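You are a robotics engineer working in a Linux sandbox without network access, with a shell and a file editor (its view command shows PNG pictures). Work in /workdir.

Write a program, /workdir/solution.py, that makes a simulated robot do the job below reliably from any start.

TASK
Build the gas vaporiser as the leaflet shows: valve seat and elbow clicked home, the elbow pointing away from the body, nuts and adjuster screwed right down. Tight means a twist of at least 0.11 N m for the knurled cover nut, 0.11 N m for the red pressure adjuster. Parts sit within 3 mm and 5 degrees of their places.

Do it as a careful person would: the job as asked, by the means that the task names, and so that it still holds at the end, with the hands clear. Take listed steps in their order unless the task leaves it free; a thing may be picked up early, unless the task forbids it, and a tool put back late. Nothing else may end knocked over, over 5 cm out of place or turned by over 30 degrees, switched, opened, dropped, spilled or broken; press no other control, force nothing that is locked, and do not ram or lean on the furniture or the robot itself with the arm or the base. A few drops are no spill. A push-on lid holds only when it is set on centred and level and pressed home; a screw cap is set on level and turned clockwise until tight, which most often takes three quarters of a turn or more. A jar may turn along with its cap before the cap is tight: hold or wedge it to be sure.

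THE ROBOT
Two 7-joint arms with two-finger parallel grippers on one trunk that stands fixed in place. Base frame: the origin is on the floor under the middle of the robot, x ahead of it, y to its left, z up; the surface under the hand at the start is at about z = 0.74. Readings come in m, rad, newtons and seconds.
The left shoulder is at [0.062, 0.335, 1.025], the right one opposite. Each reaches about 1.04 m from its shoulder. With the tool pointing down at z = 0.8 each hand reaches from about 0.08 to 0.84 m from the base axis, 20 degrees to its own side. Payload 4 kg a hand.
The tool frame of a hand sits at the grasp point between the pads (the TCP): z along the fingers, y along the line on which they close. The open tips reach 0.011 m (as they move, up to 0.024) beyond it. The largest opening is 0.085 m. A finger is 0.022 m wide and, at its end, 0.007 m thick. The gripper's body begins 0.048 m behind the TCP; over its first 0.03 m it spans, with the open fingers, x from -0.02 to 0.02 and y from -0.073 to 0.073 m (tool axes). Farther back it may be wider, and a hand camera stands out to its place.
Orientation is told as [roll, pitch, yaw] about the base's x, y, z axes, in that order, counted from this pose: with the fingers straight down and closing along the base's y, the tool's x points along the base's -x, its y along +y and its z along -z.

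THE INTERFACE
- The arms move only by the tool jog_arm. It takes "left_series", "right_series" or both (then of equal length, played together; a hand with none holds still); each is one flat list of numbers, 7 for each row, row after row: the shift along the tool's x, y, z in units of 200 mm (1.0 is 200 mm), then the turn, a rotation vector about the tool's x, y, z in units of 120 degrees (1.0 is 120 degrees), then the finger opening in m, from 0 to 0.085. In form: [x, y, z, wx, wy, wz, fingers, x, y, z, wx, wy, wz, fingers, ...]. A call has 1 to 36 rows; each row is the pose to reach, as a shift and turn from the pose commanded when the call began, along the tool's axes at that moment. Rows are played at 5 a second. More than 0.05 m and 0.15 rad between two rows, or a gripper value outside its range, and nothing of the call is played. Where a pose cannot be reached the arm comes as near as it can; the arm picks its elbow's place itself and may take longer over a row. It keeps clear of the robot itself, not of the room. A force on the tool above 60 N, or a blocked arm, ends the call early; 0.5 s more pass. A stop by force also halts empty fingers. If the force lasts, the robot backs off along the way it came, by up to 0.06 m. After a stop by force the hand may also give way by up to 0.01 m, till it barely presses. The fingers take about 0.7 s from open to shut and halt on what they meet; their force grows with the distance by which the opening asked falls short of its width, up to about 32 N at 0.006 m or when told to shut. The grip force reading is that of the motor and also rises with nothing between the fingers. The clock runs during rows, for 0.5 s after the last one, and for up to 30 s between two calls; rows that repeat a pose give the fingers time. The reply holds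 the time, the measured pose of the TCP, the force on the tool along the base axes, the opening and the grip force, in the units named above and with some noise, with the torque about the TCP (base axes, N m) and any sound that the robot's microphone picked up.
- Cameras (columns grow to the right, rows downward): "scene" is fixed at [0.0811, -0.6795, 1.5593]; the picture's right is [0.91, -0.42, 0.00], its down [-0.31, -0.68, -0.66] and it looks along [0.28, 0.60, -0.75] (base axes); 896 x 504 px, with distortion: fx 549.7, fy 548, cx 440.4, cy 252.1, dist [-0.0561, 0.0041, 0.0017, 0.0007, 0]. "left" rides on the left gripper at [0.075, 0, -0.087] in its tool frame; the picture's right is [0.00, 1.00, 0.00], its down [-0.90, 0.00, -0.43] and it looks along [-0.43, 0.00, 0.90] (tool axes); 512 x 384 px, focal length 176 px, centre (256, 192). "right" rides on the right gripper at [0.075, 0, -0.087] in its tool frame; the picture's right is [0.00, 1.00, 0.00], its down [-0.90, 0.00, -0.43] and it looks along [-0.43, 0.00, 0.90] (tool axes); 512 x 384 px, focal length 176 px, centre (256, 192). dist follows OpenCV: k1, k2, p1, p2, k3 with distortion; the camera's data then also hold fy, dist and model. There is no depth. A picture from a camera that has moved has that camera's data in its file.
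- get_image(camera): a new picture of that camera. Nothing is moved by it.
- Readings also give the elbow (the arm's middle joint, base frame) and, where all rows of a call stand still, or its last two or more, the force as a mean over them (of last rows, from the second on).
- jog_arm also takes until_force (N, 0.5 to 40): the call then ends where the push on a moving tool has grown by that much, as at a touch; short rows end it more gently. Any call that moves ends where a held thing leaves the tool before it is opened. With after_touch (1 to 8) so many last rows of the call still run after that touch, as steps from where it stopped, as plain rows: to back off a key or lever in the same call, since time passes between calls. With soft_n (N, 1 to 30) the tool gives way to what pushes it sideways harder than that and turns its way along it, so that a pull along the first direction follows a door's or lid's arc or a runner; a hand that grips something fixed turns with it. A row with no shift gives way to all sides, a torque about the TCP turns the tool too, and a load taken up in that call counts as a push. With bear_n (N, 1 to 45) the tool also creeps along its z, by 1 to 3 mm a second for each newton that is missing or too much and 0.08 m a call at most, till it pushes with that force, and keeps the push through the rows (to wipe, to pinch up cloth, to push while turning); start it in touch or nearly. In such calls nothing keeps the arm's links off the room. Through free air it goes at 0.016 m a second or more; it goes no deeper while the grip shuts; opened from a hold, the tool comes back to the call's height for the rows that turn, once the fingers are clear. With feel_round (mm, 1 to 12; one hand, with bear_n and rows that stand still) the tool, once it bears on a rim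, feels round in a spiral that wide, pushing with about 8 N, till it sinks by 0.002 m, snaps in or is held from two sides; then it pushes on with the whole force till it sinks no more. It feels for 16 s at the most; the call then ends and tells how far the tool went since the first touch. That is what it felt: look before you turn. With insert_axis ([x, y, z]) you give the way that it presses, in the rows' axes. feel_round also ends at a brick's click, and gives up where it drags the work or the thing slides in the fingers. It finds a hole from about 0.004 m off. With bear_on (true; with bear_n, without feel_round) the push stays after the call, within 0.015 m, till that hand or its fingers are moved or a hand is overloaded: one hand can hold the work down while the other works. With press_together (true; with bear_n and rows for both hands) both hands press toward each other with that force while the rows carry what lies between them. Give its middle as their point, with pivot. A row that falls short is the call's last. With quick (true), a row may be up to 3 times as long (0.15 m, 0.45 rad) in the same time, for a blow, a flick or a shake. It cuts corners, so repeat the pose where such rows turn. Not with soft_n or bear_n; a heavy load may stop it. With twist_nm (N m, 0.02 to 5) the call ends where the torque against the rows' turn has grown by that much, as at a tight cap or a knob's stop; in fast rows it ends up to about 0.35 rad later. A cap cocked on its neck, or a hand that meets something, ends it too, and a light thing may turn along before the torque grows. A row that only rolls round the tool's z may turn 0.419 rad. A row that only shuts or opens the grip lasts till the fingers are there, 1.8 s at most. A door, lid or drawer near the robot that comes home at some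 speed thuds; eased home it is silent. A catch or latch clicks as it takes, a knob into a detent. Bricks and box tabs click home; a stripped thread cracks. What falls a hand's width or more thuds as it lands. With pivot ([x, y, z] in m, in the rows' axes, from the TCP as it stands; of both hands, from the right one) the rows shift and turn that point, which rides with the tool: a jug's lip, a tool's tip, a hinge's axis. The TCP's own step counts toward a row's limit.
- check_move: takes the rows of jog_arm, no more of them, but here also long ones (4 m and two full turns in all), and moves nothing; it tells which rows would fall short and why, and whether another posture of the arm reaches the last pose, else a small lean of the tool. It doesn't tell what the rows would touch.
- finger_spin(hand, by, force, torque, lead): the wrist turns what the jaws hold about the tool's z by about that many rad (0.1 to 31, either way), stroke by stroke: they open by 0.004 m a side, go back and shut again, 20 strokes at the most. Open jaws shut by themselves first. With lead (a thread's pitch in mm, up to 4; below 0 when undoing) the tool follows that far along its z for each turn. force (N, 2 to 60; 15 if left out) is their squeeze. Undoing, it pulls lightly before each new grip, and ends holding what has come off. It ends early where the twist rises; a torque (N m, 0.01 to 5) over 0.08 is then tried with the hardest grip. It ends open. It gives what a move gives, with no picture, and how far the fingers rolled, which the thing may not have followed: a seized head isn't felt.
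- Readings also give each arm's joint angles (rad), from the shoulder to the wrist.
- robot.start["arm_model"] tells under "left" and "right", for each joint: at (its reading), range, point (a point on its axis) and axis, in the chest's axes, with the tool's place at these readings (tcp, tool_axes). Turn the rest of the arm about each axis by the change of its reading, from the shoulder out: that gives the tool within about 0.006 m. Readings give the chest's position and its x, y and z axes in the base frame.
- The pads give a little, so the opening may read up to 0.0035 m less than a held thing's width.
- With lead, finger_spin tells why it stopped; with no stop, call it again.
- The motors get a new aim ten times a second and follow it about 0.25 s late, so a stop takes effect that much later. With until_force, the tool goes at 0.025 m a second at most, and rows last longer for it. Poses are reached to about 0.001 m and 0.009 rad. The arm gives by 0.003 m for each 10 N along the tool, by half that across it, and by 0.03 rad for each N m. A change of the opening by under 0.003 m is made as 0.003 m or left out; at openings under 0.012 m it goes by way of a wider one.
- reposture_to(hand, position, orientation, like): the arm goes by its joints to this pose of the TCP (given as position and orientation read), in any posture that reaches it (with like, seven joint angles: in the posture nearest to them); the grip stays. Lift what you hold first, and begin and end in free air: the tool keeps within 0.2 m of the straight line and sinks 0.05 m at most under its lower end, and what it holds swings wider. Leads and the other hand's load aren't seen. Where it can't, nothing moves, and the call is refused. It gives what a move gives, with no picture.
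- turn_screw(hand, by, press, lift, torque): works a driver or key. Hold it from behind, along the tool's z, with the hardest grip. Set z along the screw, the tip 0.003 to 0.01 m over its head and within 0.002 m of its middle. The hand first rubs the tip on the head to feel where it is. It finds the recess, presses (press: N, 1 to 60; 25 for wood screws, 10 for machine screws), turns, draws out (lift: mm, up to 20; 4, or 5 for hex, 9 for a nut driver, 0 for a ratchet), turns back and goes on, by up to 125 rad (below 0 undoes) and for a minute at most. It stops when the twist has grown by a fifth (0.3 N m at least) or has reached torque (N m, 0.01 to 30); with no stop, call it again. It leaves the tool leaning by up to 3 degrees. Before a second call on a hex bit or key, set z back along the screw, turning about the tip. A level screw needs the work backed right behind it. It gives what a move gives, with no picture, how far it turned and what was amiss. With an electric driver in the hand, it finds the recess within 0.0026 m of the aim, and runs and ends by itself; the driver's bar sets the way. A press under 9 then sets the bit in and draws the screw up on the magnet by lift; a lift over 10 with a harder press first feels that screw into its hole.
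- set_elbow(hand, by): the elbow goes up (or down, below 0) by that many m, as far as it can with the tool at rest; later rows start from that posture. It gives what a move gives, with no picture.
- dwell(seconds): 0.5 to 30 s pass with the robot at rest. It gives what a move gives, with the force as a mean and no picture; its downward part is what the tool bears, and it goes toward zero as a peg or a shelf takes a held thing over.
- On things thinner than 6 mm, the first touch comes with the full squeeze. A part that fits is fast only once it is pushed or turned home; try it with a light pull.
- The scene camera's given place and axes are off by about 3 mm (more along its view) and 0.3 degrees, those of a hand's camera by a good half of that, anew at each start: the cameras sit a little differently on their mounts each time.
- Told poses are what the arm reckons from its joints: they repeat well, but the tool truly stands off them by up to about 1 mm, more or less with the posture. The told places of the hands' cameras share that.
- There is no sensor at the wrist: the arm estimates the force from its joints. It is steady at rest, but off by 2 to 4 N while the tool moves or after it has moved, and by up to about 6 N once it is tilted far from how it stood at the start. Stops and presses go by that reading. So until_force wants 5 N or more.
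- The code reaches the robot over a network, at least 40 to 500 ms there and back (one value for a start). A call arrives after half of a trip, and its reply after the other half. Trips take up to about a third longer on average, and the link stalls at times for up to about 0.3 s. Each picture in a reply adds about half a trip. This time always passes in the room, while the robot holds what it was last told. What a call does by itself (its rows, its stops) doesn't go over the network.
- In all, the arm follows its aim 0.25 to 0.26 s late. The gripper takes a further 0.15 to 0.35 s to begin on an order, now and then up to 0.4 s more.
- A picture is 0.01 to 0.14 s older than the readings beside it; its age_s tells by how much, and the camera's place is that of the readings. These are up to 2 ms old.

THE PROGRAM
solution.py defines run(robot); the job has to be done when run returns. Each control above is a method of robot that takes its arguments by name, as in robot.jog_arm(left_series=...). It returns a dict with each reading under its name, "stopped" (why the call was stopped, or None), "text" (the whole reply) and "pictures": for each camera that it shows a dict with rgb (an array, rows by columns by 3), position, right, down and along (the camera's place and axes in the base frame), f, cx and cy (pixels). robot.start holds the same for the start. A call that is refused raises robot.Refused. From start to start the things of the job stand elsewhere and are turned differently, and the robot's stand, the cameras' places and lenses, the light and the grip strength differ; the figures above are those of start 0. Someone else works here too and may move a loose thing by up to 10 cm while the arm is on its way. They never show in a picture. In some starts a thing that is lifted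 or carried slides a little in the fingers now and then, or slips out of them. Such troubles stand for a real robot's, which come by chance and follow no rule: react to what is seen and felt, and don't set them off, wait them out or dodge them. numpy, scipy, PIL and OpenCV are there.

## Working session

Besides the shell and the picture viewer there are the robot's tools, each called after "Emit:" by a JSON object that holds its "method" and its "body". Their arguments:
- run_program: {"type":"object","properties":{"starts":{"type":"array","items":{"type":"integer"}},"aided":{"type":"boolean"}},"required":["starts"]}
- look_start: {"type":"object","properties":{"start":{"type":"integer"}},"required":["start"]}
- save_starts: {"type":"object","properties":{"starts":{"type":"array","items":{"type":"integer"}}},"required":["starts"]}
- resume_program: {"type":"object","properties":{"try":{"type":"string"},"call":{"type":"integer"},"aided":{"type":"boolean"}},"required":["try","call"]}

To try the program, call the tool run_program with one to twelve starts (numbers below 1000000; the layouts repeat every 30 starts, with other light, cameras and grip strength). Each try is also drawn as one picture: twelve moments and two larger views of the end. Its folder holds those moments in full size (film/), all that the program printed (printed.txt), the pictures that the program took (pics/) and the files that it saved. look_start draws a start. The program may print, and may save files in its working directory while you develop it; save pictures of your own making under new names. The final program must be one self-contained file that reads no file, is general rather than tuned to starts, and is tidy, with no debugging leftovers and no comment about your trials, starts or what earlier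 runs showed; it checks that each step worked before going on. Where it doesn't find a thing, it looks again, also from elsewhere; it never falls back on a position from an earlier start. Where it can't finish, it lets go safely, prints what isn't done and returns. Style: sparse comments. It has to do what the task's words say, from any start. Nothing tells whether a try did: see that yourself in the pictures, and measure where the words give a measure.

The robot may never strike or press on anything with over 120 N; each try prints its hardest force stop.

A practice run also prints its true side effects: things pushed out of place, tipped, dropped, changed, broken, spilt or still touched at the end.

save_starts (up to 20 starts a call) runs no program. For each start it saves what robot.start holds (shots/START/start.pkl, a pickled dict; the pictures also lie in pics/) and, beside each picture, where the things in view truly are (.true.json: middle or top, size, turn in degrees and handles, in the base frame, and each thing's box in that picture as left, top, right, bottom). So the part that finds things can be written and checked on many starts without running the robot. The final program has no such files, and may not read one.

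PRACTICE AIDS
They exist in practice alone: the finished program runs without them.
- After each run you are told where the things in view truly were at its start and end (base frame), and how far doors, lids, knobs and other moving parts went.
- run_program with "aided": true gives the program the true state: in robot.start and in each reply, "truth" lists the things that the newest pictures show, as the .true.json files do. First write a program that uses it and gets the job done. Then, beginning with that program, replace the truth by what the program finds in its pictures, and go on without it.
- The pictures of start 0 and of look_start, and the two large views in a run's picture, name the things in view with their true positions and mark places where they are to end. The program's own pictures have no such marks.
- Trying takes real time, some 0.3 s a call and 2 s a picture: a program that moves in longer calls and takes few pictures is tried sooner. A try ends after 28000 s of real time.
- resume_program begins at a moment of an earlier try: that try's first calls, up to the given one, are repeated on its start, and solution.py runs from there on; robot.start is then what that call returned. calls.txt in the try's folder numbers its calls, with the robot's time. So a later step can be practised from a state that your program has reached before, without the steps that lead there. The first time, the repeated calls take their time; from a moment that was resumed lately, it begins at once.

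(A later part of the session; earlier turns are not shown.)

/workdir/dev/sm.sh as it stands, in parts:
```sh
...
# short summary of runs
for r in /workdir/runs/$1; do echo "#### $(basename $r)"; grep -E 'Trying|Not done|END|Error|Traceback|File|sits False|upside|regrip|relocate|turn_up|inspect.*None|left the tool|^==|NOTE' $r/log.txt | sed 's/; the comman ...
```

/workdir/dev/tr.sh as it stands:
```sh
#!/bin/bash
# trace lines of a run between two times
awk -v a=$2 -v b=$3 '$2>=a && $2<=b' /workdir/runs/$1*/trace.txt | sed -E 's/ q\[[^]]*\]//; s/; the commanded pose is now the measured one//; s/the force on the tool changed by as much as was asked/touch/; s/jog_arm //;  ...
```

```bash
cd /workdir; bash dev/tr.sh 037_start161 300 345 230; echo; bash dev/tr.sh 037_start155 228 262 230
```

```text
140 327.7 rocker right [0.4794,-0.4806,0.9998] [0.003,0.002,-1.569] F[-0.5,1.0,0.2] w0.0847 | 
141 331.2 rocker left [0.5672,-0.0569,0.823] [0.0,-0.01,2.095] F[0.6,1.2,-0.3] w0.0168 | 
142 334.0 rocker {'until_force': 8} left [0.5669,-0.0563,0.7807] [0.002,-0.007,2.093] F[0.2,1.2,0.7] w0.0168 | stopped in row 10 (left hand): touch; the commanded pose now lies on the row's line,as far along as the tool got
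143 335.2 rocker left [0.5667,-0.0574,0.7809] [-0.003,-0.002,2.094] F[-0.6,-0.6,1.3] w0.012 | 
144 336.7 rocker {'until_force': 14} left [0.5668,-0.0563,0.7924] [-0.002,0.0,2.096] F[-1.0,-0.2,-2.3] w0.012 | 
146 338.1 rocker left [0.5669,-0.0555,0.8639] [-0.003,-0.002,2.094] F[0.4,-0.1,-0.5] w0.012 |  || inhand (-12.0 -0.1 25.9) tilt 0 z [0.833,0.844]
147 339.9 rocker left [0.3999,-0.024,0.8635] [0.0,0.008,2.094] F[0.5,-0.3,-0.7] w0.0 | heard: thud / stopped in row 5 (left hand): the held thing left the tool || inhand (-47.2 144.2 410.1) tilt 104 z [0.424,0.482]
148 341.0 rocker left [0.4,-0.0233,0.9134] [0.0,0.008,2.094] F[0.0,0.3,-0.8] w0.0 | heard: thud
149 342.4 rocker left [0.3625,0.041,0.8519] [0.002,0.005,2.096] F[1.1,0.2,0.5] w0.0847 | 

110 228.0 valve_seat left [0.3632,0.061,0.8457] [0.0,0.002,2.129] F[0.8,-1.9,0.0] w0.0848 | 
112 229.6 valve_seat left [0.3632,-0.0176,0.8463] [-0.002,-0.004,2.131] F[0.8,0.1,-0.7] w0.0848 | 
114 251.5 valve_seat left [0.4206,-0.0439,0.824] [0.0,-0.005,0.003] F[1.2,-0.1,1.1] w0.0 | 
115 252.3 valve_seat left [0.4203,-0.044,0.8241] [0.0,-0.005,0.005] F[1.1,0.0,1.2] w0.0 | 
116 255.9 valve_seat {'until_force': 6} left [0.42,-0.0447,0.7886] [0.0,-0.005,0.005] F[1.8,1.9,2.3] w0.0 | stopped in row 15 (left hand): touch; the commanded pose now lies on the row's line,as far along as the tool got
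117 258.3 valve_seat {'bear_n': 7} left [0.4175,-0.0436,0.7897] [-0.002,-0.007,0.007] F[5.6,-1.7,9.6] w0.0 | 
118 259.5 valve_seat left [0.4136,-0.0416,0.8353] [0.003,0.0,0.004] F[1.2,0.9,-0.1] w0.0 | 
119 260.3 valve_seat left [0.4184,-0.0442,0.8392] [-0.002,-0.006,0.003] F[0.1,-1.5,1.7] w0.0 | 
120 261.5 valve_seat left [0.4181,-0.0439,0.8897] [-0.003,-0.007,0.005] F[0.2,0.6,1.2] w0.0 | 
```

```bash
cd /workdir; cat src/d_arm.py
```

```text
# ---------------------------------------------------------------- one arm

FINGER = np.array([(x, y, -rise, 0) for rise in range(0, 45, 5)
                   for x, y in [*product((-11, -5.5, 0, 5.5, 11), (0, 7)),
                                *product((-7, 0, 7), [max(12, 0.85 * rise - 8)] * (rise > 0))]]) * MM


def hand_spheres(opening, fine=False):
    """The gripper, its camera and the wrist as spheres (x, y, z, radius) in the tool's frame.

    With fine, the fingers are points along their true edges."""
    tip, half, knuckle = tip_reach(opening), opening / 2, 0.043 + 0.14 * opening
    coarse = [(-0.006, 0.004, -0.005, 0.006), (0.006, 0.004, -0.005, 0.006), (0, 0.007, -0.02, 0.012),
              (0, 0.017, -0.04, 0.014)]
    finger = np.vstack([np.add(FINGER if fine else coarse, (0, half, tip, 0)),
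                        (0, (half + 0.017 + knuckle) / 2, -0.04, 0.016), (0, knuckle, -0.062, 0.02)])
    rest = [(0, 0, -0.085, 0.042), (0.07, 0, -0.1, 0.024), (0.04, 0, -0.11, 0.03)]
    rest += [(0, 0, z, 0.052) for z in np.arange(-0.14, -0.33, -0.045)]
    return np.vstack([finger, finger * (1, -1, 1, 1), rest])


def leaning(pose):
    return pose.R[2, 2] > -0.95


class Hold:
    """A part in the fingers: its pose in the tool's frame, and the tool's pose when it was taken."""

    def __init__(self, thing, tool, width):
        self.thing, self.kind, self.taken, self.width = thing, thing.kind, tool, width
        self.pose, self.sag = tool.inv() @ thing.pose, None

    @property
    def spheres(self):
        kind = self.kind
        if kind.rim:
            P = [ring(0, 0, 7, r, gap=14)[0] for r in np.arange(kind.rim[1] - 8, 0, -14)]
            P = np.vstack(P + [(*s, 7) for s in STUDS if kind is COVER]) * MM
            return np.c_[self.pose @ P, np.full(len(P), 0.008)]
        return np.r_[self.pose @ (0, 0, kind.height / 2), np.hypot(kind.radius, kind.height / 2)][None]


class Arm:
    def __init__(self, job, name):
        self.job, self.robot, self.name = job, job.robot, name
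        self.side = 1 if name == 'left' else -1
        start = job.reading
        self.chest, self.model = Pose(start['chest position'], np.transpose(start['chest axes'])), start['arm_model'][name]
        self.shoulder = self.chest @ self.model['point'][1]
        self.parking = Pose((0.48, self.side * 0.48, 1.0), down(self.side * np.pi / 2))
        self.mount, self.offsets, self.hold = np.zeros(6), [np.zeros(3)], None
        self.aim, self.opening = self.tool, min(0.085, self.width)

    def read(self, what):
        return np.array(self.job.reading[f'{self.name}_{what}'])

    @property
    def tool(self):
        """The measured pose, in the frame in which the camera's places are told."""
        R = Rotation.from_euler('xyz', self.read('orientation')).as_matrix() @ TOOL_DOWN
        return Pose(self.read('position') + np.median(self.offsets[-25:], axis=0), R)

    @property
    def width(self):
        return float(self.read('width'))

    @property
    def contorted(self):
        q = self.read('joint angles')
        return q[5] < 0.3 or max(abs(q[2]), abs(q[4])) > 1.3

    def pose_at(self, angles):
        pose = self.chest
        for angle, at, point, axis in zip(angles, self.model['at'], self.model['point'], self.model['axis']):
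            pose = pose @ pivoted(np.array(point), rot(np.multiply(axis, angle - at)))
        return pose @ Pose(self.model['tcp'], np.transpose(self.model['tool_axes']))

    def bearing(self, p):
        return heading(np.asarray(p)[:2] - self.shoulder[:2])

    def stretch(self, pose):
        return norm(pose @ WRIST_AT - self.shoulder)

    def winding(self, pose):
        """The wrist's roll, counted from the middle of its range."""
        return wrap(yaw_of(pose.R) - self.bearing(pose @ WRIST_AT) - np.pi)

    def crossing(self, pose):
        """The angle by which the arm points across the trunk."""
        return -self.side * self.bearing(pose @ WRIST_AT)

    def elbows(self, pose):
        """The elbow at its highest, and as far to the left as a leaning hand may take it."""
        stretch, fingers = self.stretch(pose), pose.R[:, 2]
        out = unit(pose @ WRIST_AT - self.shoulder)
        left = unit(np.cross(EZ, out))
        up = np.cross(out, left)
        along = (stretch ** 2 + UPPER_ARM ** 2 - FOREARM ** 2) / (2 * stretch)
        swivel = min(np.pi / 2, np.arctan2(-fingers @ left, -fingers @ up) + 0.5)
        return [self.shoulder + along * out + np.sqrt(UPPER_ARM ** 2 - along ** 2) * side
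                for side in (up, np.cos(swivel) * up + np.sin(swivel) * left)]

    def keeps_off_wall(self, pose):
        wrist = pose @ WRIST_AT
        return not leaning(pose) or (max(self.elbows(pose)[1][1], wrist[1] + 0.1) < WALL and wrist[0] < 0.72)

    def reaches(self, pose):
        if not 0.262 < self.stretch(pose) < 0.715 or abs(self.winding(pose)) > rad(152) or self.crossing(pose) > rad(62):
            return False
        bend = np.arccos(unit(pose @ WRIST_AT - self.elbows(pose)[0]) @ pose.R[:, 2])
        return not leaning(pose) or (0.45 < bend < 1.9 and self.keeps_off_wall(pose))

    def spheres(self, poses, opening=None):
        local = hand_spheres(self.opening if opening is None else opening)
        if self.hold:
            local = np.vstack([hand_spheres(self.hold.width), self.hold.spheres])
        return np.array([pose @ local[:, :3] for pose in poses]), local[:, 3]

    def look(self):
        view = View(self.robot.get_image(camera=self.name)['pictures'][self.name], self.width, self.mount)
        self.offsets.append(view.tool.p - self.read('position'))
        if self.hold:
            view.held = self.hold.spheres
        return view

    def series(self, poses):
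        rows = [self.aim.inv() @ pose for pose in poses]
        values = [v for row in rows for v in (*(row.p / 0.2), *(rotvec(row.R) / rad(120)), self.opening)]
        return {self.name + '_series': [float(v) for v in values]}

    def call(self, control, **arguments):
        """Runs a control that moves the arm; returns why it stopped, if it did."""
        try:
            self.job.reading = reply = control(**arguments)
        except self.robot.Refused as refusal:
            raise Setback(f'the {self.name} arm refused a move: {refusal}') from refusal
        self.job.clicks += bool(re.search('heard:.*(snap|click)', reply['text']))
        return reply['stopped']

    def play(self, poses, opening=None, **options):
        """Plays poses as rows; returns why the call stopped, if it did."""
        self.opening = self.opening if opening is None else float(np.clip(opening, 0, 0.085))
        stopped = self.call(self.robot.jog_arm, **self.series(poses), **options)
        self.aim = self.tool if stopped or 'bear_n' in options else poses[-1]
        if self.hold and (self.width < self.hold.width / 2 or 'left the tool' in (stopped or '')):
            raise Dropped(f'the {self.hold.kind.name} slipped out of the fingers', self.tool.p)
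        return stopped

    def steps(self, a, b, step=0.04, turn=0.13):
        """Poses from a to b; the yaw goes the way round that the wrist allows."""
        yaws = [self.bearing(x @ WRIST_AT) + np.pi + self.winding(x) for x in (a, b)]
        if abs(wrap(yaws[1] - yaws[0])) < 0.3:
            yaws[1] = yaws[0] + wrap(yaws[1] - yaws[0])
        lean = rz(-yaws[0]) @ a.R
        change = rotvec(rz(-yaws[1]) @ b.R @ lean.T)
        n = int(max(norm(b.p - a.p) / step, np.hypot(yaws[1] - yaws[0], norm(change)) / turn)) + 1
        return [Pose(a.p + k * (b.p - a.p), rz(yaws[0] + k * (yaws[1] - yaws[0])) @ rot(k * change) @ lean)
                for k in np.arange(1, n + 1) / n]

    def path(self, poses, step=0.04, turn=0.13):
        return [pose for a, b in zip(poses, poses[1:]) for pose in self.steps(a, b, step, turn)]

    def can_follow(self, targets):
        poses = self.path([self.aim, *targets], 0.25, 0.5)
        try:
            return 'every row is in reach' in self.robot.check_move(**self.series(poses))['text']
        except self.robot.Refused:
            return False

    def move(self, *targets, opening=None, step=0.04, **options):
        poses = self.path([self.aim, *targets], step)
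        while poses:
            limit = 0.7 if any(map(leaning, poses[:36])) else 2.9
            far_round = [norm(rotvec(self.aim.R.T @ pose.R)) > limit for pose in poses[:36]]
            n = far_round.index(True) if any(far_round) else len(far_round)
            stopped = self.play(poses[:n], opening, **options)
            if self.read('elbow')[1] > WALL - 0.06:
                self.call(self.robot.set_elbow, hand=self.name, by=0.12)
            if stopped:
                return stopped
            poses = poses[n:]
        return None

    def resync(self):
        """In free air the commanded pose is the measured one, give or take the joints' friction."""
        shift, turn = self.tool.p - self.aim.p, rotvec(self.tool.R @ self.aim.R.T)
        far = norm(shift) > 0.002 or norm(turn) > 0.014
        share = 1.0 if far else 0.3
        self.aim = Pose(self.aim.p + share * shift, rot(share * turn) @ self.aim.R)
        return far

    def go(self, *targets, **options):
        """A move through free air that has to arrive."""
        for _ in range(3):
            stopped = self.move(*targets, **options)
            if stopped and 'left the tool' not in stopped:
                raise Blocked(f'the {self.name} arm was stopped: {stopped}')
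            if not stopped and not self.resync():
                return
            targets = targets[-1:]
        if norm(self.tool.p - targets[-1].p) > 0.005 or norm(rotvec(self.tool.R.T @ targets[-1].R)) > 0.05:
            raise Stalled(f'the {self.name} arm does not reach its pose')

    def rise(self, by):
        self.go(self.aim.shifted(by * EZ), step=0.02)

    def feel(self, goal, force=7, step=0.005):
        """Moves slowly towards a pose; returns whether it touched something first."""
        return self.move(goal, step=step, until_force=force) is not None

    def bear(self, force, **options):
        self.play([self.aim] * 8, bear_n=force, **options)

    def ease(self):
        """Takes the push off the tool."""
        push = self.read('contact_force')[2]
        if push > 5:
            self.play([self.aim.shifted(0.0003 * (push - 3) * EZ)] * 2)
        self.aim = self.tool

    def grip(self, opening):
        self.play([self.aim], opening)

    def release(self, by):
        self.hold = None
        self.grip(self.width + by)

    def settle(self, goal, point, tolerance=0.00025):
        """Comes down to a pose till a point of the tool is sideways exactly where it would be there."""
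        want, aim = goal @ point, goal
        for attempt in range(5):
            above = aim.shifted(0.004 * EZ)
            if self.move(above, above, aim):
                raise Setback(f'the {self.name} arm was stopped on its way down')
            error = want - self.tool @ point
            if norm(error[:2]) < tolerance * (1 + 0.25 * attempt):
                break
            aim = aim.shifted(error * (0.9 if attempt == 0 else 0.6))

    def spin(self, by, torque, lead):
        """Turns what is between the jaws clockwise; returns how far, and whether the twist was reached."""
        self.hold = None
        stopped = self.call(self.robot.finger_spin, hand=self.name, by=by, force=20, torque=torque, lead=lead)
        self.aim, self.opening = self.tool, self.width
        rolled = re.search(r'fingers rolled: (-?[\d.]+)', self.job.reading['text'])
        return float(rolled.group(1)) if rolled else 0.0, 'twist' in (stopped or '')

    def repose(self, pose, like=None):
        """Goes by the joints to a pose high over the table; unless told otherwise, into the posture with the elbow up."""
        if like is None:
            like = [self.crossing(pose), 0.5, 0.0, 1.7, 0.0, 0.95, -self.side * self.winding(pose)]
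        angles = Rotation.from_matrix(pose.R @ TOOL_DOWN).as_euler('xyz')
        self.call(self.robot.reposture_to, hand=self.name, position=pose.p.tolist(), orientation=angles.tolist(),
                  like=[float(v) for v in like])
        self.aim = pose
        self.resync()
```

```bash
cd /workdir; cat src/c_parts.py
```

```text
# ---------------------------------------------------------------- the parts (mm; origin under the middle)

STUDS = [(46, 46), (-46, -46), (-46, 46), (46, -46)]
FILTER_AT, SEAT_AT, SPIGOT_AT = (14, 28), (-26, 0), (82, 0)
RIM, LEDGE, SOCKET, FLOOR, STUD_TOP, LUG, SPIGOT_TOP = 44, 39, 17, 8, 57, 24, 38
COVER_FOOT, EAR = 41.5, 8.3
LEAFLET_WIDTH, LEAFLET_HEIGHT, LEAFLET_LEAN = 0.42, 0.27, 0.5


def seen_past(eye, pieces, z, r, inside):
    """Keeps the points whose line of sight crosses height z inside (or outside) radius r."""
    kept = []
    for P, T in pieces:
        t = np.clip((z - P[:, 2:]) / (eye[2] / MM - P[:, 2:]), 0, 1)
        ok = (norm((P + t * (eye / MM - P))[:, :2], axis=1) < r) == inside
        kept.append((P[ok], T[ok]))
    return kept


def body_shape(stage, nuts=()):
    """Edges of the body while it is 'empty', 'open' or 'covered', with nuts on some of its studs."""
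    def shape(eye):
        x = SPIGOT_AT[0]
        outlet = [ring(x, 0, SPIGOT_TOP, 5), ring(x, 0, SPIGOT_TOP, 7.2), ring(x, 0, LUG, 14, -1.6, 1.6)]
        outlet += [line((62, y, LUG - 1), (78, y, LUG - 1)) for y in (-13, 13)]
        pieces = seen_past(eye, outlet, RIM + 6 * (stage == 'covered'), 59, False)
        if stage == 'covered':
            return join(pieces + cover_plate(eye, COVER_FOOT, nuts))
        pieces += [ring(0, 0, RIM, 58, heading(s) + 0.16, heading(s) + 1.41, 3) for s in STUDS]
        pieces += [ring(*s, RIM, 9, heading(s) - 2, heading(s) + 2) for s in STUDS]
        if stage == 'empty':
            inner = [ring(0, 0, LEDGE, 46, gap=3)]
            inner += seen_past(eye, [ring(*FILTER_AT, SOCKET, 12), ring(*SEAT_AT, SOCKET, 10.8)], LEDGE, 45, True)
            pieces += seen_past(eye, inner, RIM, 52, True)
        return join(pieces)
    return shape


def body_bulk(stage):
    """The body as upright cylinders (x, y, radius, height)."""
    bulk = [(x, y, 6, RIM) for x, y, _ in ring(0, 0, 0, 52, gap=4)[0]]
    bulk += [(*s, r, h) for s in STUDS for r, h in ((9.5, RIM), (3, STUD_TOP))]
    bulk += [(x, y, 7.5, 32) for x in (-62, -72, -82) for y in (-14, 14)]
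    bulk += [(*SPIGOT_AT, 7.5, SPIGOT_TOP), (*SPIGOT_AT, 14, LUG), (66, 0, 14, LUG), (0, 64, 9, 32), (0, 76, 5, 30)]
    if stage == 'empty':
        posts = [(x, y, 3.5, 36) for x in (-5, 0, 5) for y in (-9.5, 9.5)]
        return bulk + posts + [(0, 0, 50, FLOOR), (*FILTER_AT, 12, SOCKET), (*SEAT_AT, 11, SOCKET)]
    if stage == 'open':
        return bulk + [(0, 0, 52, 42), (0, 0, 8.5, 56)]
    ribs = [(*(r * flat(a)[:2]), 4, h) for a in rad([0, 90, 180, 270]) for r, h in ((27, 68), (35, 62), (43, 56))]
    return bulk + ribs + [(0, 0, 58, 50), (0, 0, 22.5, 91)] + [(*s, 9.5, 50) for s in STUDS]


def cover_plate(eye, z, nuts=()):
    plate = [ring(0, 0, z + EAR, 57.5, heading(s) + 0.17, heading(s) + 1.4, 3) for s in STUDS]
    plate += [ring(*s, z + EAR + 12.8, 9.8) if s in nuts else ring(*s, z + EAR, 9.1, heading(s) - 2, heading(s) + 2)
              for s in STUDS]
    return seen_past(eye, seen_past(eye, plate, z + 49, 23, False), z + 28, 23, False)


def cover_shape(eye):
    holes = seen_past(eye, [ring(*s, EAR, 3.05) for s in STUDS], 49, 23, False)
    return join(cover_plate(eye, 0) + holes + [ring(0, 0, 49, 7.5), ring(0, 0, 49, 21.5, gap=4)])


def diaphragm_shape(eye):
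    return join([ring(0, 0, 2, 52, gap=3), ring(0, 0, 3.3, 29.9, gap=3)])


def rocker_shape(eye):
    """The top face with its pad, or a side face with the pin's end if that is plainly turned to the eye."""
    _, y, z = eye / MM - (0, 0, 5)
    if abs(y) > 2 * abs(z):
        edges, (P, T) = [(np.sign(y) * 5.9, 1), (np.sign(y) * 5.9, 10)], ring(8, 3.5, np.sign(y) * 13, 1.6, gap=0.8)
        mark = P[:, [0, 2, 1]], T[:, [0, 2, 1]]
    else:
        edges, mark = [(-5.9, 10), (5.9, 10)], ring(-20.6, 0, 10, 4.35, gap=0.8)
    corners = [(-27.5, *edges[0]), (27.5, *edges[0]), (27.5, *edges[1]), (-27.5, *edges[1])]
    return join([line(corners[i - 1], corners[i], 1.5) for i in range(4)] + [mark])


def turned(*steps, rings=(), rods=(), circles=(), bore=0.0):
    """A lathe-turned solid from its steps (foot, top, radius) and further rings (height, radius)."""
    rings = [(z, r) for z0, z1, r in steps for z in (z0, z1)] + list(rings)
    return Solid([((0, 0, z0), (0, 0, z1), r) for z0, z1, r in steps] + list(rods),
                 [((0, 0, z), EZ, r) for z, r in rings] + list(circles), bore)


class Kind:
    """A sort of part: its edges, colours and size, and where the fingers take it (width, height of their tips).

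    period is the turn after which it looks the same (None: round). It may be found upright, on its side
    or tipped onto its neck; each posture is the part's pose over the spot on the table under its middle."""

    def __init__(self, name, shape, colours, radius, height, width, tips, period=None, rim=None, necked=False):
        self.name, self.shape, self.colours, self.period, self.rim = name, shape, colours, period, rim
        self.radius, self.height, self.width, self.tips = np.array([radius, height, width, tips]) * MM
        self.necked, self.flip = necked, Pose((0, 0, self.height), rot(np.pi * EX))
        self.turns = rad(np.arange(0, 360, period or 15))
        self.postures = [('upright', Pose((0, 0, 0)))]
        if isinstance(shape, Solid):
            for side in (1, -1) if period else (1,):
                R = rot(rad(9) * EY * bool(period)) @ rot(side * np.pi / 2 * EX)
                self.postures.append(('lying', Pose(self.width / 2 * EZ - self.height / 2 * R[:, 2], R)))
        if necked:
            (_, shoulder, neck), (_, _, head) = shape.rods
            R = rot(np.arctan2(shoulder[2], head - neck) * EX)
            self.postures.append(('lying', Pose((0, -self.height / 2 * R[1, 2], neck * MM * R[2, 1]), R)))


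BRASS = 'brass glint white'
BARB_AT, BARB_TIP = 21.7, 36
FILTER = Kind('filter', turned((0, 23, 7.8), rings=[(2.4, 7.8), (20.6, 7.8)]), 'bronze dark grey', 8, 23, 16, 14)
SEAT = Kind('valve seat', turned((0, 7, 6), (7, 15.6, 7.8), rings=[(16, 2.15), (0, 2.15)]), BRASS,
            8, 16, 16, 9, necked=True)
ROCKER = Kind('rocker', rocker_shape, BRASS, 28, 11, 12, 2.5, period=360)
DIAPHRAGM = Kind('diaphragm', diaphragm_shape, 'red', 52, 17, 17, 6, rim=(2, 52))
SPRING = Kind('spring', turned((1.7, 28.2, 12.3), rings=[(1.7, 9.2), (28.2, 9.2)], bore=9.2), 'blue',
              13, 30, 26, 14)
NYLON = Kind('spring seat', turned((0, 6, 8.5), (6, 13.2, 13.5)), 'white grey', 13.5, 14, 27, 7, necked=True)
COVER = Kind('cover', cover_shape, 'dark grey', 75, 49, 44, 30, period=90, rim=(EAR, 57.5))
NUT = Kind('nut', turned((0, 3.3, 7.5), (3.3, 12.8, 9.65), rings=[(13, 2.95), (0, 2.95)]), BRASS,
           10, 13, 20, 4, necked=True)
ADJUSTER = Kind('adjuster', turned((0, 9, 7), (9, 21.3, 12.6)), 'red', 13, 22, 26, 11.5, necked=True)
ELBOW = Kind('elbow', turned((0, 28.5, 12.9), rings=[(0, 9.3), (32, 9)],
                             rods=[((0, 0, BARB_AT), (BARB_TIP, 0, BARB_AT), 6.1)],
                             circles=[((x, 0, BARB_AT), EX, r)
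                                      for x, r in ((18.5, 6.4), (24.7, 6.4), (31, 6.4), (BARB_TIP, 4.8))]),
             'green', 37, 32, 26, 14, period=360)
KINDS = [FILTER, SEAT, ROCKER, DIAPHRAGM, SPRING, NYLON, COVER, NUT, ADJUSTER, ELBOW]


class Step:
    """A part's place in the body (mm): the heights of its foot where it enters, where it comes to rest and
    when it is home. sides holds the fingers to one line; shift moves them along the part."""

    def __init__(self, kind, at, entry, rest, home=None, yaw=0.0, sides=False, shift=0.0, lead=None):
        self.kind, self.at, self.yaw, self.shift, self.lead = kind, at, yaw, shift * MM, lead
        self.entry, self.rest, self.home = entry * MM, rest * MM, (home or rest) * MM
        self.turns = [0.0] if sides else kind.turns
        self.clicks = home is not None and lead is None

    def place(self, z, turn=0.0):
        return Pose((self.at[0] * MM, self.at[1] * MM, z), rz(self.yaw + turn))


STEPS = [Step(FILTER, FILTER_AT, SOCKET, 10, yaw=heading(FILTER_AT), sides=True, shift=-4),
         Step(SEAT, SEAT_AT, SOCKET, 12, 11, sides=True),
         Step(ROCKER, (-4.7, 0), 35, 27.7, shift=-13.5),
         Step(DIAPHRAGM, (0, 0), RIM, LEDGE),
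         Step(SPRING, (0, 0), 56, 42),
         Step(NYLON, (0, 0), 73, 66),
         Step(COVER, (0, 0), STUD_TOP, COVER_FOOT),
         *[Step(NUT, stud, STUD_TOP, 56, 50, lead=1.0) for stud in STUDS],
         Step(ADJUSTER, (0, 0), 91, 87, 81, lead=1.5),
         Step(ELBOW, SPIGOT_AT, SPIGOT_TOP, 25.5, LUG)]
```

```bash
cd /workdir; for s in 164 154 160; do echo "#### $s"; tac runs/037_start$s/log.txt | sed '/forced drop/q' | tac | grep -v '^    ' | grep -v 'NOTE retrieve' | cut -c1-130 | head -30; done
```

```text
#### 164
NOTE forced drop at (-5.1 42.7 0.0) real 865
  NOTE fell_in False
Trying again: forced
== 375.9 rocker
  NOTE stray rocker v42 s0.78 at(-16.5 23.3 19.7) tilt78 truth(-17.9 25.3 21.0) tilt62
NOTE grip cost 19.5 gap -5.5 open 20.0 at (5.4 37.0 42.6) z [ 0.  0. -1.] y [ 0.54 -0.84  0.  ]
NOTE drag False
Trying again: a finger came down on something
== 420.3 rocker
  NOTE stray rocker v46 s0.74 at(-17.4 24.4 21.2) tilt63 truth(-18.1 25.3 21.0) tilt62
NOTE grip cost 17.5 gap -4.7 open 20.2 at (-7.1 30.3 43.8) z [ 0.  0. -1.] y [ 0.54 -0.84  0.  ]
NOTE drag False
Trying again: a finger came down on something
== 465.9 rocker
  NOTE stray rocker v50 s0.71 at(-17.9 25.0 20.4) tilt125 truth(-18.0 25.1 21.0) tilt62
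NOTE grip cost 19.5 gap -4.4 open 20.3 at (-11.4 29.3 43.3) z [ 0.  0. -1.] y [ 0.54 -0.84  0.  ]
NOTE drag False
Trying again: a finger came down on something
== 510.4 rocker
  NOTE stray rocker v54 s0.77 at(-16.7 23.2 19.9) tilt76 truth(-18.0 25.1 21.0) tilt62
NOTE grip cost 19.2 gap -5.4 open 20.0 at (-26.4 16.4 37.7) z [ 0.  0. -1.] y [ 0.54 -0.84  0.  ]
NOTE drag False
Trying again: a finger came down on something
== 554.5 rocker
  NOTE stray rocker v58 s0.72 at(-16.0 22.0 20.9) tilt89 truth(-17.1 25.4 21.0) tilt62
NOTE grip cost 17.3 gap -2.8 open 15.9 at (-12.0 21.9 40.1) z [ 0.13  0.25 -0.96] y [ 0.57 -0.81 -0.14]
NOTE drag True
Trying again: there was no room round the rocker
NOTE stop 2 real 2115
Not done: rocker, diaphragm, spring, spring seat, cover, nut, nut, nut, nut, adjuster, elbow (stop)
#### 154
NOTE forced drop at (-34.7 -27.7 0.0) real 998
  NOTE fell_in False
Trying again: forced
== 349.1 rocker
  NOTE stray rocker v40 s0.78 at(-12.0 13.7 21.7) tilt83 truth(-12.4 14.6 21.0) tilt103
  NOTE stray rocker v43 s0.77 at(-12.4 14.2 20.9) tilt84 truth(-12.5 14.7 21.0) tilt103
NOTE grip cost 11.7 gap -1.6 open 22.2 at (-9.5 -7.2 47.8) z [-0.14 -0.01 -0.99] y [ 0.99  0.09 -0.14]
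NOTE drag True
Trying again: there was no room round the rocker
== 436.3 rocker
  NOTE stray rocker v47 s0.76 at(-12.4 13.4 22.7) tilt74 truth(-12.7 13.6 21.0) tilt111
  NOTE stray rocker v50 s0.70 at(-12.5 12.3 21.5) tilt72 truth(-12.8 13.7 21.0) tilt111
NOTE grip cost 12.1 gap -1.6 open 17.4 at (-12.7 24.1 39.4) z [ 0.  0. -1.] y [1.   0.09 0.  ]
Trying again: a finger came down on something
== 526.6 rocker
  NOTE stray rocker v54 s0.77 at(-12.8 13.5 21.7) tilt77 truth(-12.6 13.8 21.0) tilt111
  NOTE stray rocker v57 s0.69 at(-12.2 12.3 22.0) tilt71 truth(-12.6 13.8 21.0) tilt111
NOTE grip cost 12.0 gap -1.6 open 22.2 at (-9.0 -13.2 47.5) z [-0.14 -0.01 -0.99] y [ 0.99  0.09 -0.14]
NOTE drag True
Trying again: there was no room round the rocker
NOTE stop 2 real 2212
Not done: rocker, diaphragm, spring, spring seat, cover, nut, nut, nut, nut, adjuster, elbow (stop)
END 622.6 done 2 real 2214
#### 160
NOTE forced drop at (-22.0 -35.9 0.0) real 971
  NOTE fell_in False
Trying again: forced
== 384.3 rocker
  NOTE stray rocker v40 s0.65 at(-14.9 -11.0 20.7) tilt92 truth(-13.5 -11.2 22.0) tilt112
NOTE grip cost 10.4 gap -1.0 open 15.7 at (-12.3 -25.0 43.6) z [-0.14 -0.   -0.99] y [ 0.99  0.   -0.14]
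NOTE drag True
Trying again: there was no room round the rocker
== 444.4 rocker
  NOTE stray rocker v44 None truth(-14.3 -12.7 23.0) tilt121
Trying again: time
NOTE stop 2 real 2210
Not done: rocker, diaphragm, spring, spring seat, cover, nut, nut, nut, nut, adjuster, elbow (stop)
END 727.6 done 2 real 2214
```

```bash
cd /workdir; cat src/e_bench.py
```

```text
# ---------------------------------------------------------------- what is on the bench

class Thing:
    """A loose part as one picture showed it."""

    def __init__(self, kind, posture, spot, offset, score, view):
        self.kind, self.posture, self.score, self.view = kind, posture, score, view
        self.p, self.pose = spot.p, spot @ offset
        self.quality = score / norm(spot.p - view.camera.p)
        self.original = self

    def carried(self, carry):
        """The same part as it would lie after a move."""
        other = copy.copy(self)
        other.p, other.pose = carry @ self.p, carry @ self.pose
        return other

    def flip(self):
        self.posture, self.pose = 'upside down', self.pose @ self.kind.flip

    @property
    def middle(self):
        return self.pose @ (0, 0, self.kind.height / 2)

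    @property
    def handles(self):
        """The rods by which the part can be held however it lies: their middle, axis and length."""
        kind, pose = self.kind, self.pose
        if kind is ROCKER:
            return [(pose @ (x, 0, 0.005), pose.R[:, 0], 0.022) for x in (-0.016, 0.022)]
        foot = kind.tips if kind.rim else 0.0
        return [(pose @ (0, 0, (foot + kind.height) / 2), pose.R[:, 2], kind.height - foot)]

    @property
    def cylinders(self):
        kind = self.kind
        if self.posture == 'astray':
            return [(*self.p[:2], kind.radius, self.middle[2] - TABLE + kind.height / 2)]
        if kind is COVER:
            return [(*self.p[:2], kind.radius, 0.015), (*self.p[:2], 0.04, 0.025), (*self.p[:2], 0.023, kind.height)]
        if kind is ROCKER:
            return [(*(self.pose @ (x, 0, 0))[:2], 0.013, kind.height) for x in (-0.017, 0, 0.017)]
        if kind is ELBOW:
            return [(*(self.pose @ (x, 0, z))[:2], 0.017, kind.height) for x, z in ((0, 0.016), (0.022, 0.021))]
        if self.posture == 'lying':
            return [(*self.p[:2], np.hypot(kind.radius, kind.height / 2), kind.width)]
        return [(*self.p[:2], kind.radius, kind.height)]


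def shows_pad(view, rocker):
    pad, bar = view.sample(view.project(rocker @ np.array([(-0.0206, 0, 0.01), (-0.01, 0, 0.01)]))).sum(1)
    return pad < 0.7 * bar


def shows_underside(view, rocker):
    """The rocker's underside has a wider pad than its top, and no pip at the other end."""
    r, a = np.arange(2.5, 6.5, 0.1)[:, None], rad(np.r_[-50:51:10, 130:231:10])
    P = np.stack(np.broadcast_arrays(-20.6 + r * np.cos(a), r * np.sin(a), 10), -1) * MM
    rings = view.sample(view.project(rocker @ P), cv2.INTER_CUBIC)[..., 1].mean(1)
    pad, bar = view.sample(view.project(rocker @ np.array([(-0.0206, 0, 0.01), (-0.012, 0, 0.01)])))[:, 1]
    pad_radius = 2.5 + 0.1 * np.clip((bar - rings) / max(bar - pad, 1), 0, 1).sum()
    pip = np.vstack([ring(21, 0, 10.5, r, gap=0.6)[0] for r in (1, 2, 3, 3.6)]) * MM
    red, green, _ = np.log(view.sample(view.project(rocker @ pip)) + 5).T
    return pad_radius > 4.9 or red.std() + (red - green).std() < 0.045


def shows_bore(view, elbow):
    hole, rim = (view.sample(view.project(elbow @ (ring(0, 0, 31, r, gap=1)[0] * MM)))[:, 1] for r in (4, 11))
    return np.median(hole) < 0.72 * np.median(rim)


def shows_bare_spring(view, seat):
    patches = Patches(view)
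    return (patches.share(patches.has('blue'), seat @ (ring(0, 0, 6, 10.8)[0] * MM)) or 0) > 0.25


def shows_spring_seat(view, cover):
    hole, tower = (view.sample(view.project(cover @ (ring(0, 0, 47, r, gap=1)[0] * MM)))[:, 1] for r in (3, 14))
    return np.percentile(hole, 75) > 1.8 * np.median(tower)


def match(view, patch, kind, posture, offset):
    """Fits one posture of a part to a patch's outline; returns a Thing or None."""
    shape = posed(kind.shape, offset)
    period = 360 if posture == 'lying' else kind.period
    centre = middle(patch)
    start = at_height(view.cast(centre, TABLE + min(kind.height, kind.width) / 2), TABLE)

    def outline(pose):
        return hull(view.project(pose @ shape(pose.inv() @ view.camera.p)[0]))

    guesses = []
    for yaw in rad(np.arange(0, period, 10)) if period else [0.0]:
        pose = Pose(start, rz(yaw))
        pose = pose.shifted(view.cast(centre) - view.cast(middle(outline(pose))))
        guesses.append((overlap(outline(pose), patch), yaw, pose))
    guesses.sort(key=lambda guess: -guess[0])
    distinct = guesses[:1]
    for guess in guesses:
        if guess[0] > 0.8 * guesses[0][0] and all(abs(wrap(guess[1] - other[1])) > rad(35) for other in distinct):
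            distinct.append(guess)
    best = None
    for cover, _, guess in distinct[:6]:
        if cover < 0.45:
            continue
        turns = rad(np.arange(-15, 16, 3)) if period else (0.0,)
        for radius in (0.001, 0.003 + 0.12 * kind.radius):
            pose, _ = search(view, shape, guess, radius, turns)
            pose, score = fit([view], shape, pose, [3e-3, 3e-3, 0, 0, 0, 0.1 * bool(period)], (2, 1.5, 1.5))
            score *= overlap(outline(pose), patch) * (1 if kind is not ROCKER or shows_pad(view, pose) else 0.3)
            if best is None or score > best.score:
                best = Thing(kind, posture, pose, offset, score, view)
    return best


def match_round(view, pixels, shape, rim, period):
    """Finds a large round thing, which may be partly out of view, by its rim (height, radius) and then its turn."""
    edge = join([ring(0, 0, *rim, gap=4)])
    centre = view.cast(np.mean(pixels, axis=1)[::-1], TABLE + rim[0] * MM)
    pose, _ = search(view, lambda eye: edge, Pose(at_height(centre, TABLE)), 0.035)
    pose, _ = search(view, shape, pose, 0.002, rad(np.arange(0, period or 1, 2.5)))
    pose, score = fit([view], shape, pose, [3e-3, 3e-3, 0, 0, 0, 0.05 * bool(period)])
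    return pose, score * view.sees(pose @ shape(pose.inv() @ view.camera.p)[0]).mean()


def distance(points, cylinders):
    """From each point to each cylinder (x, y, radius, height) that stands on the table; below 0 inside."""
    x, y, radius, height = np.transpose(cylinders)
    aside = np.sqrt((points[..., :1] - x) ** 2 + (points[..., 1:2] - y) ** 2) - radius
    above = points[..., 2:] - TABLE - height
    return np.where((aside > 0) & (above > 0), np.sqrt(aside ** 2 + above ** 2), np.maximum(aside, above))


class Bench:
    """What is known of the table: the body, the loose parts and the leaflet."""

    def __init__(self):
        self.body, self.leaflet = None, None
        self.done, self.things, self.dropped, self.pictures = [], [], set(), []
        self.missed = []  # where a part seemed to be, but a closer look or the fingers found none

    @property
    def stage(self):
        kinds = [step.kind for step in self.done]
        return 'covered' if COVER in kinds else 'open' if DIAPHRAGM in kinds else 'empty'

    @property
    def shape(self):
        return body_shape(self.stage, [step.at for step in self.done if step.kind is NUT])

    @property
    def wanted(self):
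        return list(dict.fromkeys(step.kind for step in STEPS if step not in self.done))

    def behind_leaflet(self, P, eye):
        """Which points stand behind the leaflet or are hidden by it."""
        if self.leaflet is None:
            return np.zeros(P.shape[:-1], bool)
        P, eye = self.leaflet[0].inv() @ P, self.leaflet[0].inv() @ eye
        depth, ahead = P[..., 0] - LEAFLET_LEAN * P[..., 2], max(LEAFLET_LEAN * eye[2] - eye[0], 0)
        crossing = eye[1] + (P[..., 1] - eye[1]) * ahead / np.maximum(ahead + depth, 1e-6)
        return (depth > 0) & (np.minimum(np.abs(P[..., 1]), np.abs(crossing)) < self.leaflet[1])

    def before_leaflet(self, patches):
        return patches.odd & ~self.behind_leaflet(patches.spot, patches.view.camera.p)

    def body_mask(self, view):
        mask = np.zeros(view.rgb.shape[:2], np.uint8)
        for x, y, r, h in self.body_cylinders():
            P = np.vstack([ring(x, y, TABLE + z, r + 0.0015, gap=r / 4)[0] for z in (0, h)])
            if ((view.camera.inv() @ P)[:, 2] > 0.03).all():
                cv2.fillConvexPoly(mask, np.int32(hull(view.project(P))), 1)
        return mask > 0

    def identify(self, patches, pixels, area, whole):
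        view, (rows, columns) = patches.view, pixels
        patch = hull(np.c_[columns, rows])
        found = []
        for kind in self.wanted:
            footprint = np.pi * kind.radius * (kind.radius if kind.period != 360 else kind.width / 2)
            if not 0.4 < area / footprint < 4.5 or patches.has(kind.colours)[pixels].mean() < 0.3:
                continue
            if kind.rim:
                pose, score = match_round(view, pixels, kind.shape, kind.rim, kind.period)
                if score > 0.45:
                    found.append((score, Thing(kind, 'upright', pose, Pose((0, 0, 0)), score, view)))
                continue
            for posture, offset in kind.postures if whole else ():
                thing = match(view, patch, kind, posture, offset)
                if thing and thing.score > 0.2:
                    usual = posture == 'upright' or kind is ELBOW or kind in self.dropped
                    found.append((thing.score * (1 if usual else 0.7), thing))
        return max(found, key=lambda pair: pair[0])[1] if found else None

    def notice(self, patches):
        """Brings the list of loose parts up to date with a picture."""
        around = np.array([(x, y, 0.003) for x in (-0.004, 0, 0.004) for y in (-0.004, 0, 0.004)])
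        self.things = [thing for thing in self.things if patches.share(~patches.bare, thing.p + around) != 0]
        loose = self.before_leaflet(patches) & ~self.body_mask(patches.view)
        unexplained = np.zeros_like(loose)
        for pixels, area, whole in patches.split(loose):
            new = self.identify(patches, pixels, area, whole)
            unexplained[pixels] = new is None or new.score < 0.35
            self.add(new)
        # A part may have run together with glare or with its neighbour.
        for mask in [patches.sharp] + [patches.has(colours) for colours in {kind.colours for kind in self.wanted}]:
            for pixels, area, whole in patches.split(ndimage.binary_closing(mask) & unexplained):
                new = self.identify(patches, pixels, area, whole)
                if new and new.score > 0.35:
                    self.add(new)
                    unexplained[pixels] = False

    def forget(self, thing):
        self.things = [other for other in self.things if other is not thing]

    def add(self, new):
        if new is None or not (0.2 < new.p[0] < 0.85 and abs(new.p[1]) < 0.65):
            return
        doubtful = new.score < 0.42 and any(norm(new.p - p) < 0.03 for p in self.missed)
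        same = [old for old in self.things if norm(old.p - new.p) < 0.016]
        if not doubtful and not any(norm(old.p - new.p) < 0.006 and old.quality > 1.2 * new.quality for old in same):
            self.things = [old for old in self.things if old not in same] + [new]

    def find_body(self, pictures, best_score=0.4):
        best, rim = None, (COVER_FOOT + EAR, 57.5) if self.stage == 'covered' else (RIM, 58)
        for patches in pictures:
            for pixels, area, _ in patches.split(self.before_leaflet(patches)):
                if 0.008 < area < 0.06:
                    pose, score = match_round(patches.view, pixels, self.shape, rim, 360)
                    if score > best_score and patches.view.sees(pose @ (np.r_[SPIGOT_AT, SPIGOT_TOP] * MM)):
                        best, best_score = pose, score
        return best

    def find_leaflet(self, pictures):
        """The leaflet's foot is the nearest long straight edge with paper beyond it and table before it."""
        points = [np.zeros((0, 3))]
        for patches in pictures:
            paper = patches.has('white grey')
            for pixels, area, _ in patches.split(paper):
                P = patches.spot[pixels]
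                P = P[patches.view.sees(P - 0.006 * EX) & (P[:, 0] > 0.5)]
                if area > 0.002 and len(P):
                    u, v = np.round(patches.view.project(P - 0.006 * EX)).astype(int).T
                    points.append(P[~paper[v, u] & (~patches.odd[v, u] | patches.has('brass bronze')[v, u])])
        P = np.unique(np.round(np.vstack(points) / 0.003), axis=0) * 0.003
        best, longest = None, 0.1
        for yaw in rad(np.arange(-40, 41)):
            x, y, _ = (P @ rz(yaw)).T
            for front in np.arange(0.4, 0.9, 0.003):
                on = np.sort(y[np.abs(x - front - 0.003) < 0.004])
                runs = np.split(on, np.flatnonzero(np.diff(on) > 0.04) + 1)
                on = max(runs, key=len)
                if len(on) and len(on) * 0.0015 > longest:
                    longest = len(on) * 0.0015
                    half = max(on[-1] - on[0], 2 * LEAFLET_WIDTH - (on[-1] - on[0])) / 2
                    best = Pose(rz(yaw) @ (front, (on[0] + on[-1]) / 2, TABLE), rz(yaw)), half
        return best

    def likely_middles(self, pictures, kind, around):
        """Points in the room where several pictures show a part's colour and the body is not."""
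        k = np.arange(-0.13, 0.13, 0.004)
        grid = np.stack(np.meshgrid(k + around[0], k + around[1], TABLE + np.arange(0.006, 0.08, 0.004)), -1)
        votes = np.zeros(grid.shape[:-1])
        for patches in pictures:
            colour = ndimage.binary_fill_holes(patches.has(kind.colours.split()[0])) + 0.5 * patches.has(kind.colours)
            colour = cv2.GaussianBlur(np.float32(colour), (0, 0), 400 * (kind.radius if kind.rim else kind.width / 2))
            u, v = np.moveaxis(patches.view.project(grid), -1, 0)
            votes += np.sqrt(ndimage.map_coordinates(colour, [v, u], order=1))
        peaks = (votes == ndimage.maximum_filter(votes, 5)) & (votes > 0.4 * len(pictures))
        points = grid[peaks][np.argsort(8 * norm((grid[peaks] - around)[:, :2], axis=1) - votes[peaks])]
        return [p for p in points if self.has_room(kind, p)][:2 if kind.rim or kind is ELBOW else 6]

    def has_room(self, kind, p):
        """Whether a part's middle can be at a point without being in the body, or being another part."""
        others = [thing for thing in self.things if thing.kind is not kind or thing.score > 0.6]
        gap = distance(p[None], self.body_cylinders() + [c for thing in others for c in thing.cylinders]).min()
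        missed = any(norm(p - other) < 0.005 for other in self.missed)
        return not missed and not self.behind_leaflet(p, p) and (bool(kind.rim) or gap > 0.003 * (kind is not ROCKER))

    def find_stray(self, pictures, kind, around, place):
        """A part that may lie anyhow: on or against other things, or in its own place.

        Many attitudes are fitted at each likely point; then the best fits are jogged and fitted again."""
        views, solid = [patches.view for patches in pictures], isinstance(kind.shape, Solid)
        middle = EZ * (kind.rim[0] * MM if kind.rim else kind.height / 2)
        sigma = np.array([0.004 + 0.1 * kind.radius] * 3 + [0.3, 0.3, 0.4 * bool(kind.period)])

        def fitted(pose):
            pose, score = fit(views, kind.shape, pose, sigma, (12, 8, 6, 4, 2, 1.5) if kind.rim else (4, 3, 2, 1.5))
            inside = [pose @ (0.7 * kind.shape(pose.inv() @ view.camera.p)[0] + 0.3 * middle) for view in views]
            shares = [[seen.share(seen.has(names), P) for names in (kind.colours.split()[0], kind.colours)]
                      for seen, P in zip(pictures, inside)]
            shares = [pair for pair in shares if None not in pair]
            main, any_colour = np.mean(shares, axis=0) if len(shares) > 1 else (0, 0)
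            main = any_colour if kind is FILTER and abs(pose.R[2, 2]) > 0.99 else main
            centre = pose @ middle
            possible = centre[2] > TABLE + 0.002 and (norm(pose.p - place.p) < 0.006 or self.has_room(kind, centre))
            if kind is ROCKER:
                on_side = abs(pose.R[2, 1]) > 0.75
                score *= 0.9 if on_side else pose.R[2, 2] > 0.5 and sum(shows_pad(view, pose) for view in views) > 1
            possible &= not kind.rim or pose.R[2, 2] > 0.5
            return score * min(1, any_colour / 0.6) * min(1, main / 0.2) * possible, pose

        heights = np.linspace(1, -1, 40) if solid else np.linspace(1, 0.55, 16 if kind is DIAPHRAGM else 9)
        attitudes = [rot(np.arccos(z) * flat(2.4 * i)) @ rz(turn) for i, z in enumerate(heights)
                     for turn in rad(np.arange(0, kind.period or 1, 45))]
        middles = self.likely_middles(pictures, kind, around)
        guesses = [Pose(p - R @ middle, R) for p in middles for R in attitudes]
        for p, view in zip(middles, views * 2) if kind is ROCKER else ():
            level, _ = search(view, kind.shape, Pose(p - middle), 0.018, rad(np.arange(0, 360, 6)))
            guesses += [level @ pivoted(middle, rot(pitch * EY) @ rz(turn) @ rot(roll * EX))
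                        for pitch, turn, roll in product((0, 0.3, -0.3), (0, np.pi), rad([0, 90, -90]))]
        guesses += [Pose(self.on_top(around + (x, y, 0)), place.R) for x, y in product((-0.008, 0, 0.008), repeat=2)]
        fits, random = [fitted(pose) for pose in guesses + [place]], np.random.default_rng(0)
        for _ in range(8):
            fits = sorted(fits, key=lambda pair: -pair[0])[:5]
            for _, pose in fits * 3:
                shift, turn = (0.6 * sigma * random.normal(size=6)).reshape(2, 3)
                fits.append(fitted(pose @ pivoted(middle, rot(turn)).shifted(shift)))
        score, pose = max(fits, key=lambda pair: pair[0])
        spot = Pose(at_height(pose @ middle, TABLE))
        found = score > (0.4 if kind is SPRING else 0.55)
        return Thing(kind, 'astray', spot, spot.inv() @ pose, score, views[0]) if found else None

    def on_top(self, p):
        """The point over a spot at which a thing would stand on the body, or else on the table."""
        return at_height(p, TABLE + max([0] + [h for x, y, r, h in self.body_cylinders() if norm(p[:2] - (x, y)) < r]))

    def body_cylinders(self):
        local = body_bulk(self.stage)
        for step in self.done:
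            if not step.kind.rim:
                along = np.arange(-22, 23, 11) if step.kind is ROCKER else (0,)
                local += [(step.at[0] + x, step.at[1], step.kind.width / MM / 2, (step.home + step.kind.height) / MM)
                          for x in along]
        local = np.array(local) * MM
        return list(np.c_[(self.body @ (local[:, :3] * (1, 1, 0)))[:, :2], local[:, 2:]])

    def free(self, p, radius, ignore=None):
        """Whether the table was seen bare all round a spot, and nothing has come there since."""
        P = np.vstack([ring(p[0], p[1], TABLE, r, gap=0.008)[0] for r in np.linspace(0.005, radius + 0.02, 4)])
        return (self.clearance(at_height(p, TABLE + 0.01)[None], np.array([radius]), ignore) > 0.03
                and any((patches.share(patches.bare, P) or 0) > 0.95 and patches.view.sees(P).all()
                        for patches in self.pictures))

    def clearance(self, centres, radii, ignore=None, body=True):
        """The least gap between some spheres and the things on the table."""
        cylinders = [c for thing in self.things if thing is not ignore for c in thing.cylinders]
        cylinders += self.body_cylinders() if body and self.body is not None else []
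        gap = (distance(centres, cylinders) - radii[:, None]).min() if cylinders else 1.0
        if self.leaflet is not None:
            x, y, z = np.moveaxis(self.leaflet[0].inv() @ centres, -1, 0)
            gaps = [(LEAFLET_LEAN * z - x) / np.hypot(1, LEAFLET_LEAN), np.abs(y) - self.leaflet[1], z - LEAFLET_HEIGHT]
            gap = min(gap, (np.max(gaps, axis=0) - radii).min())
        return float(gap)
```

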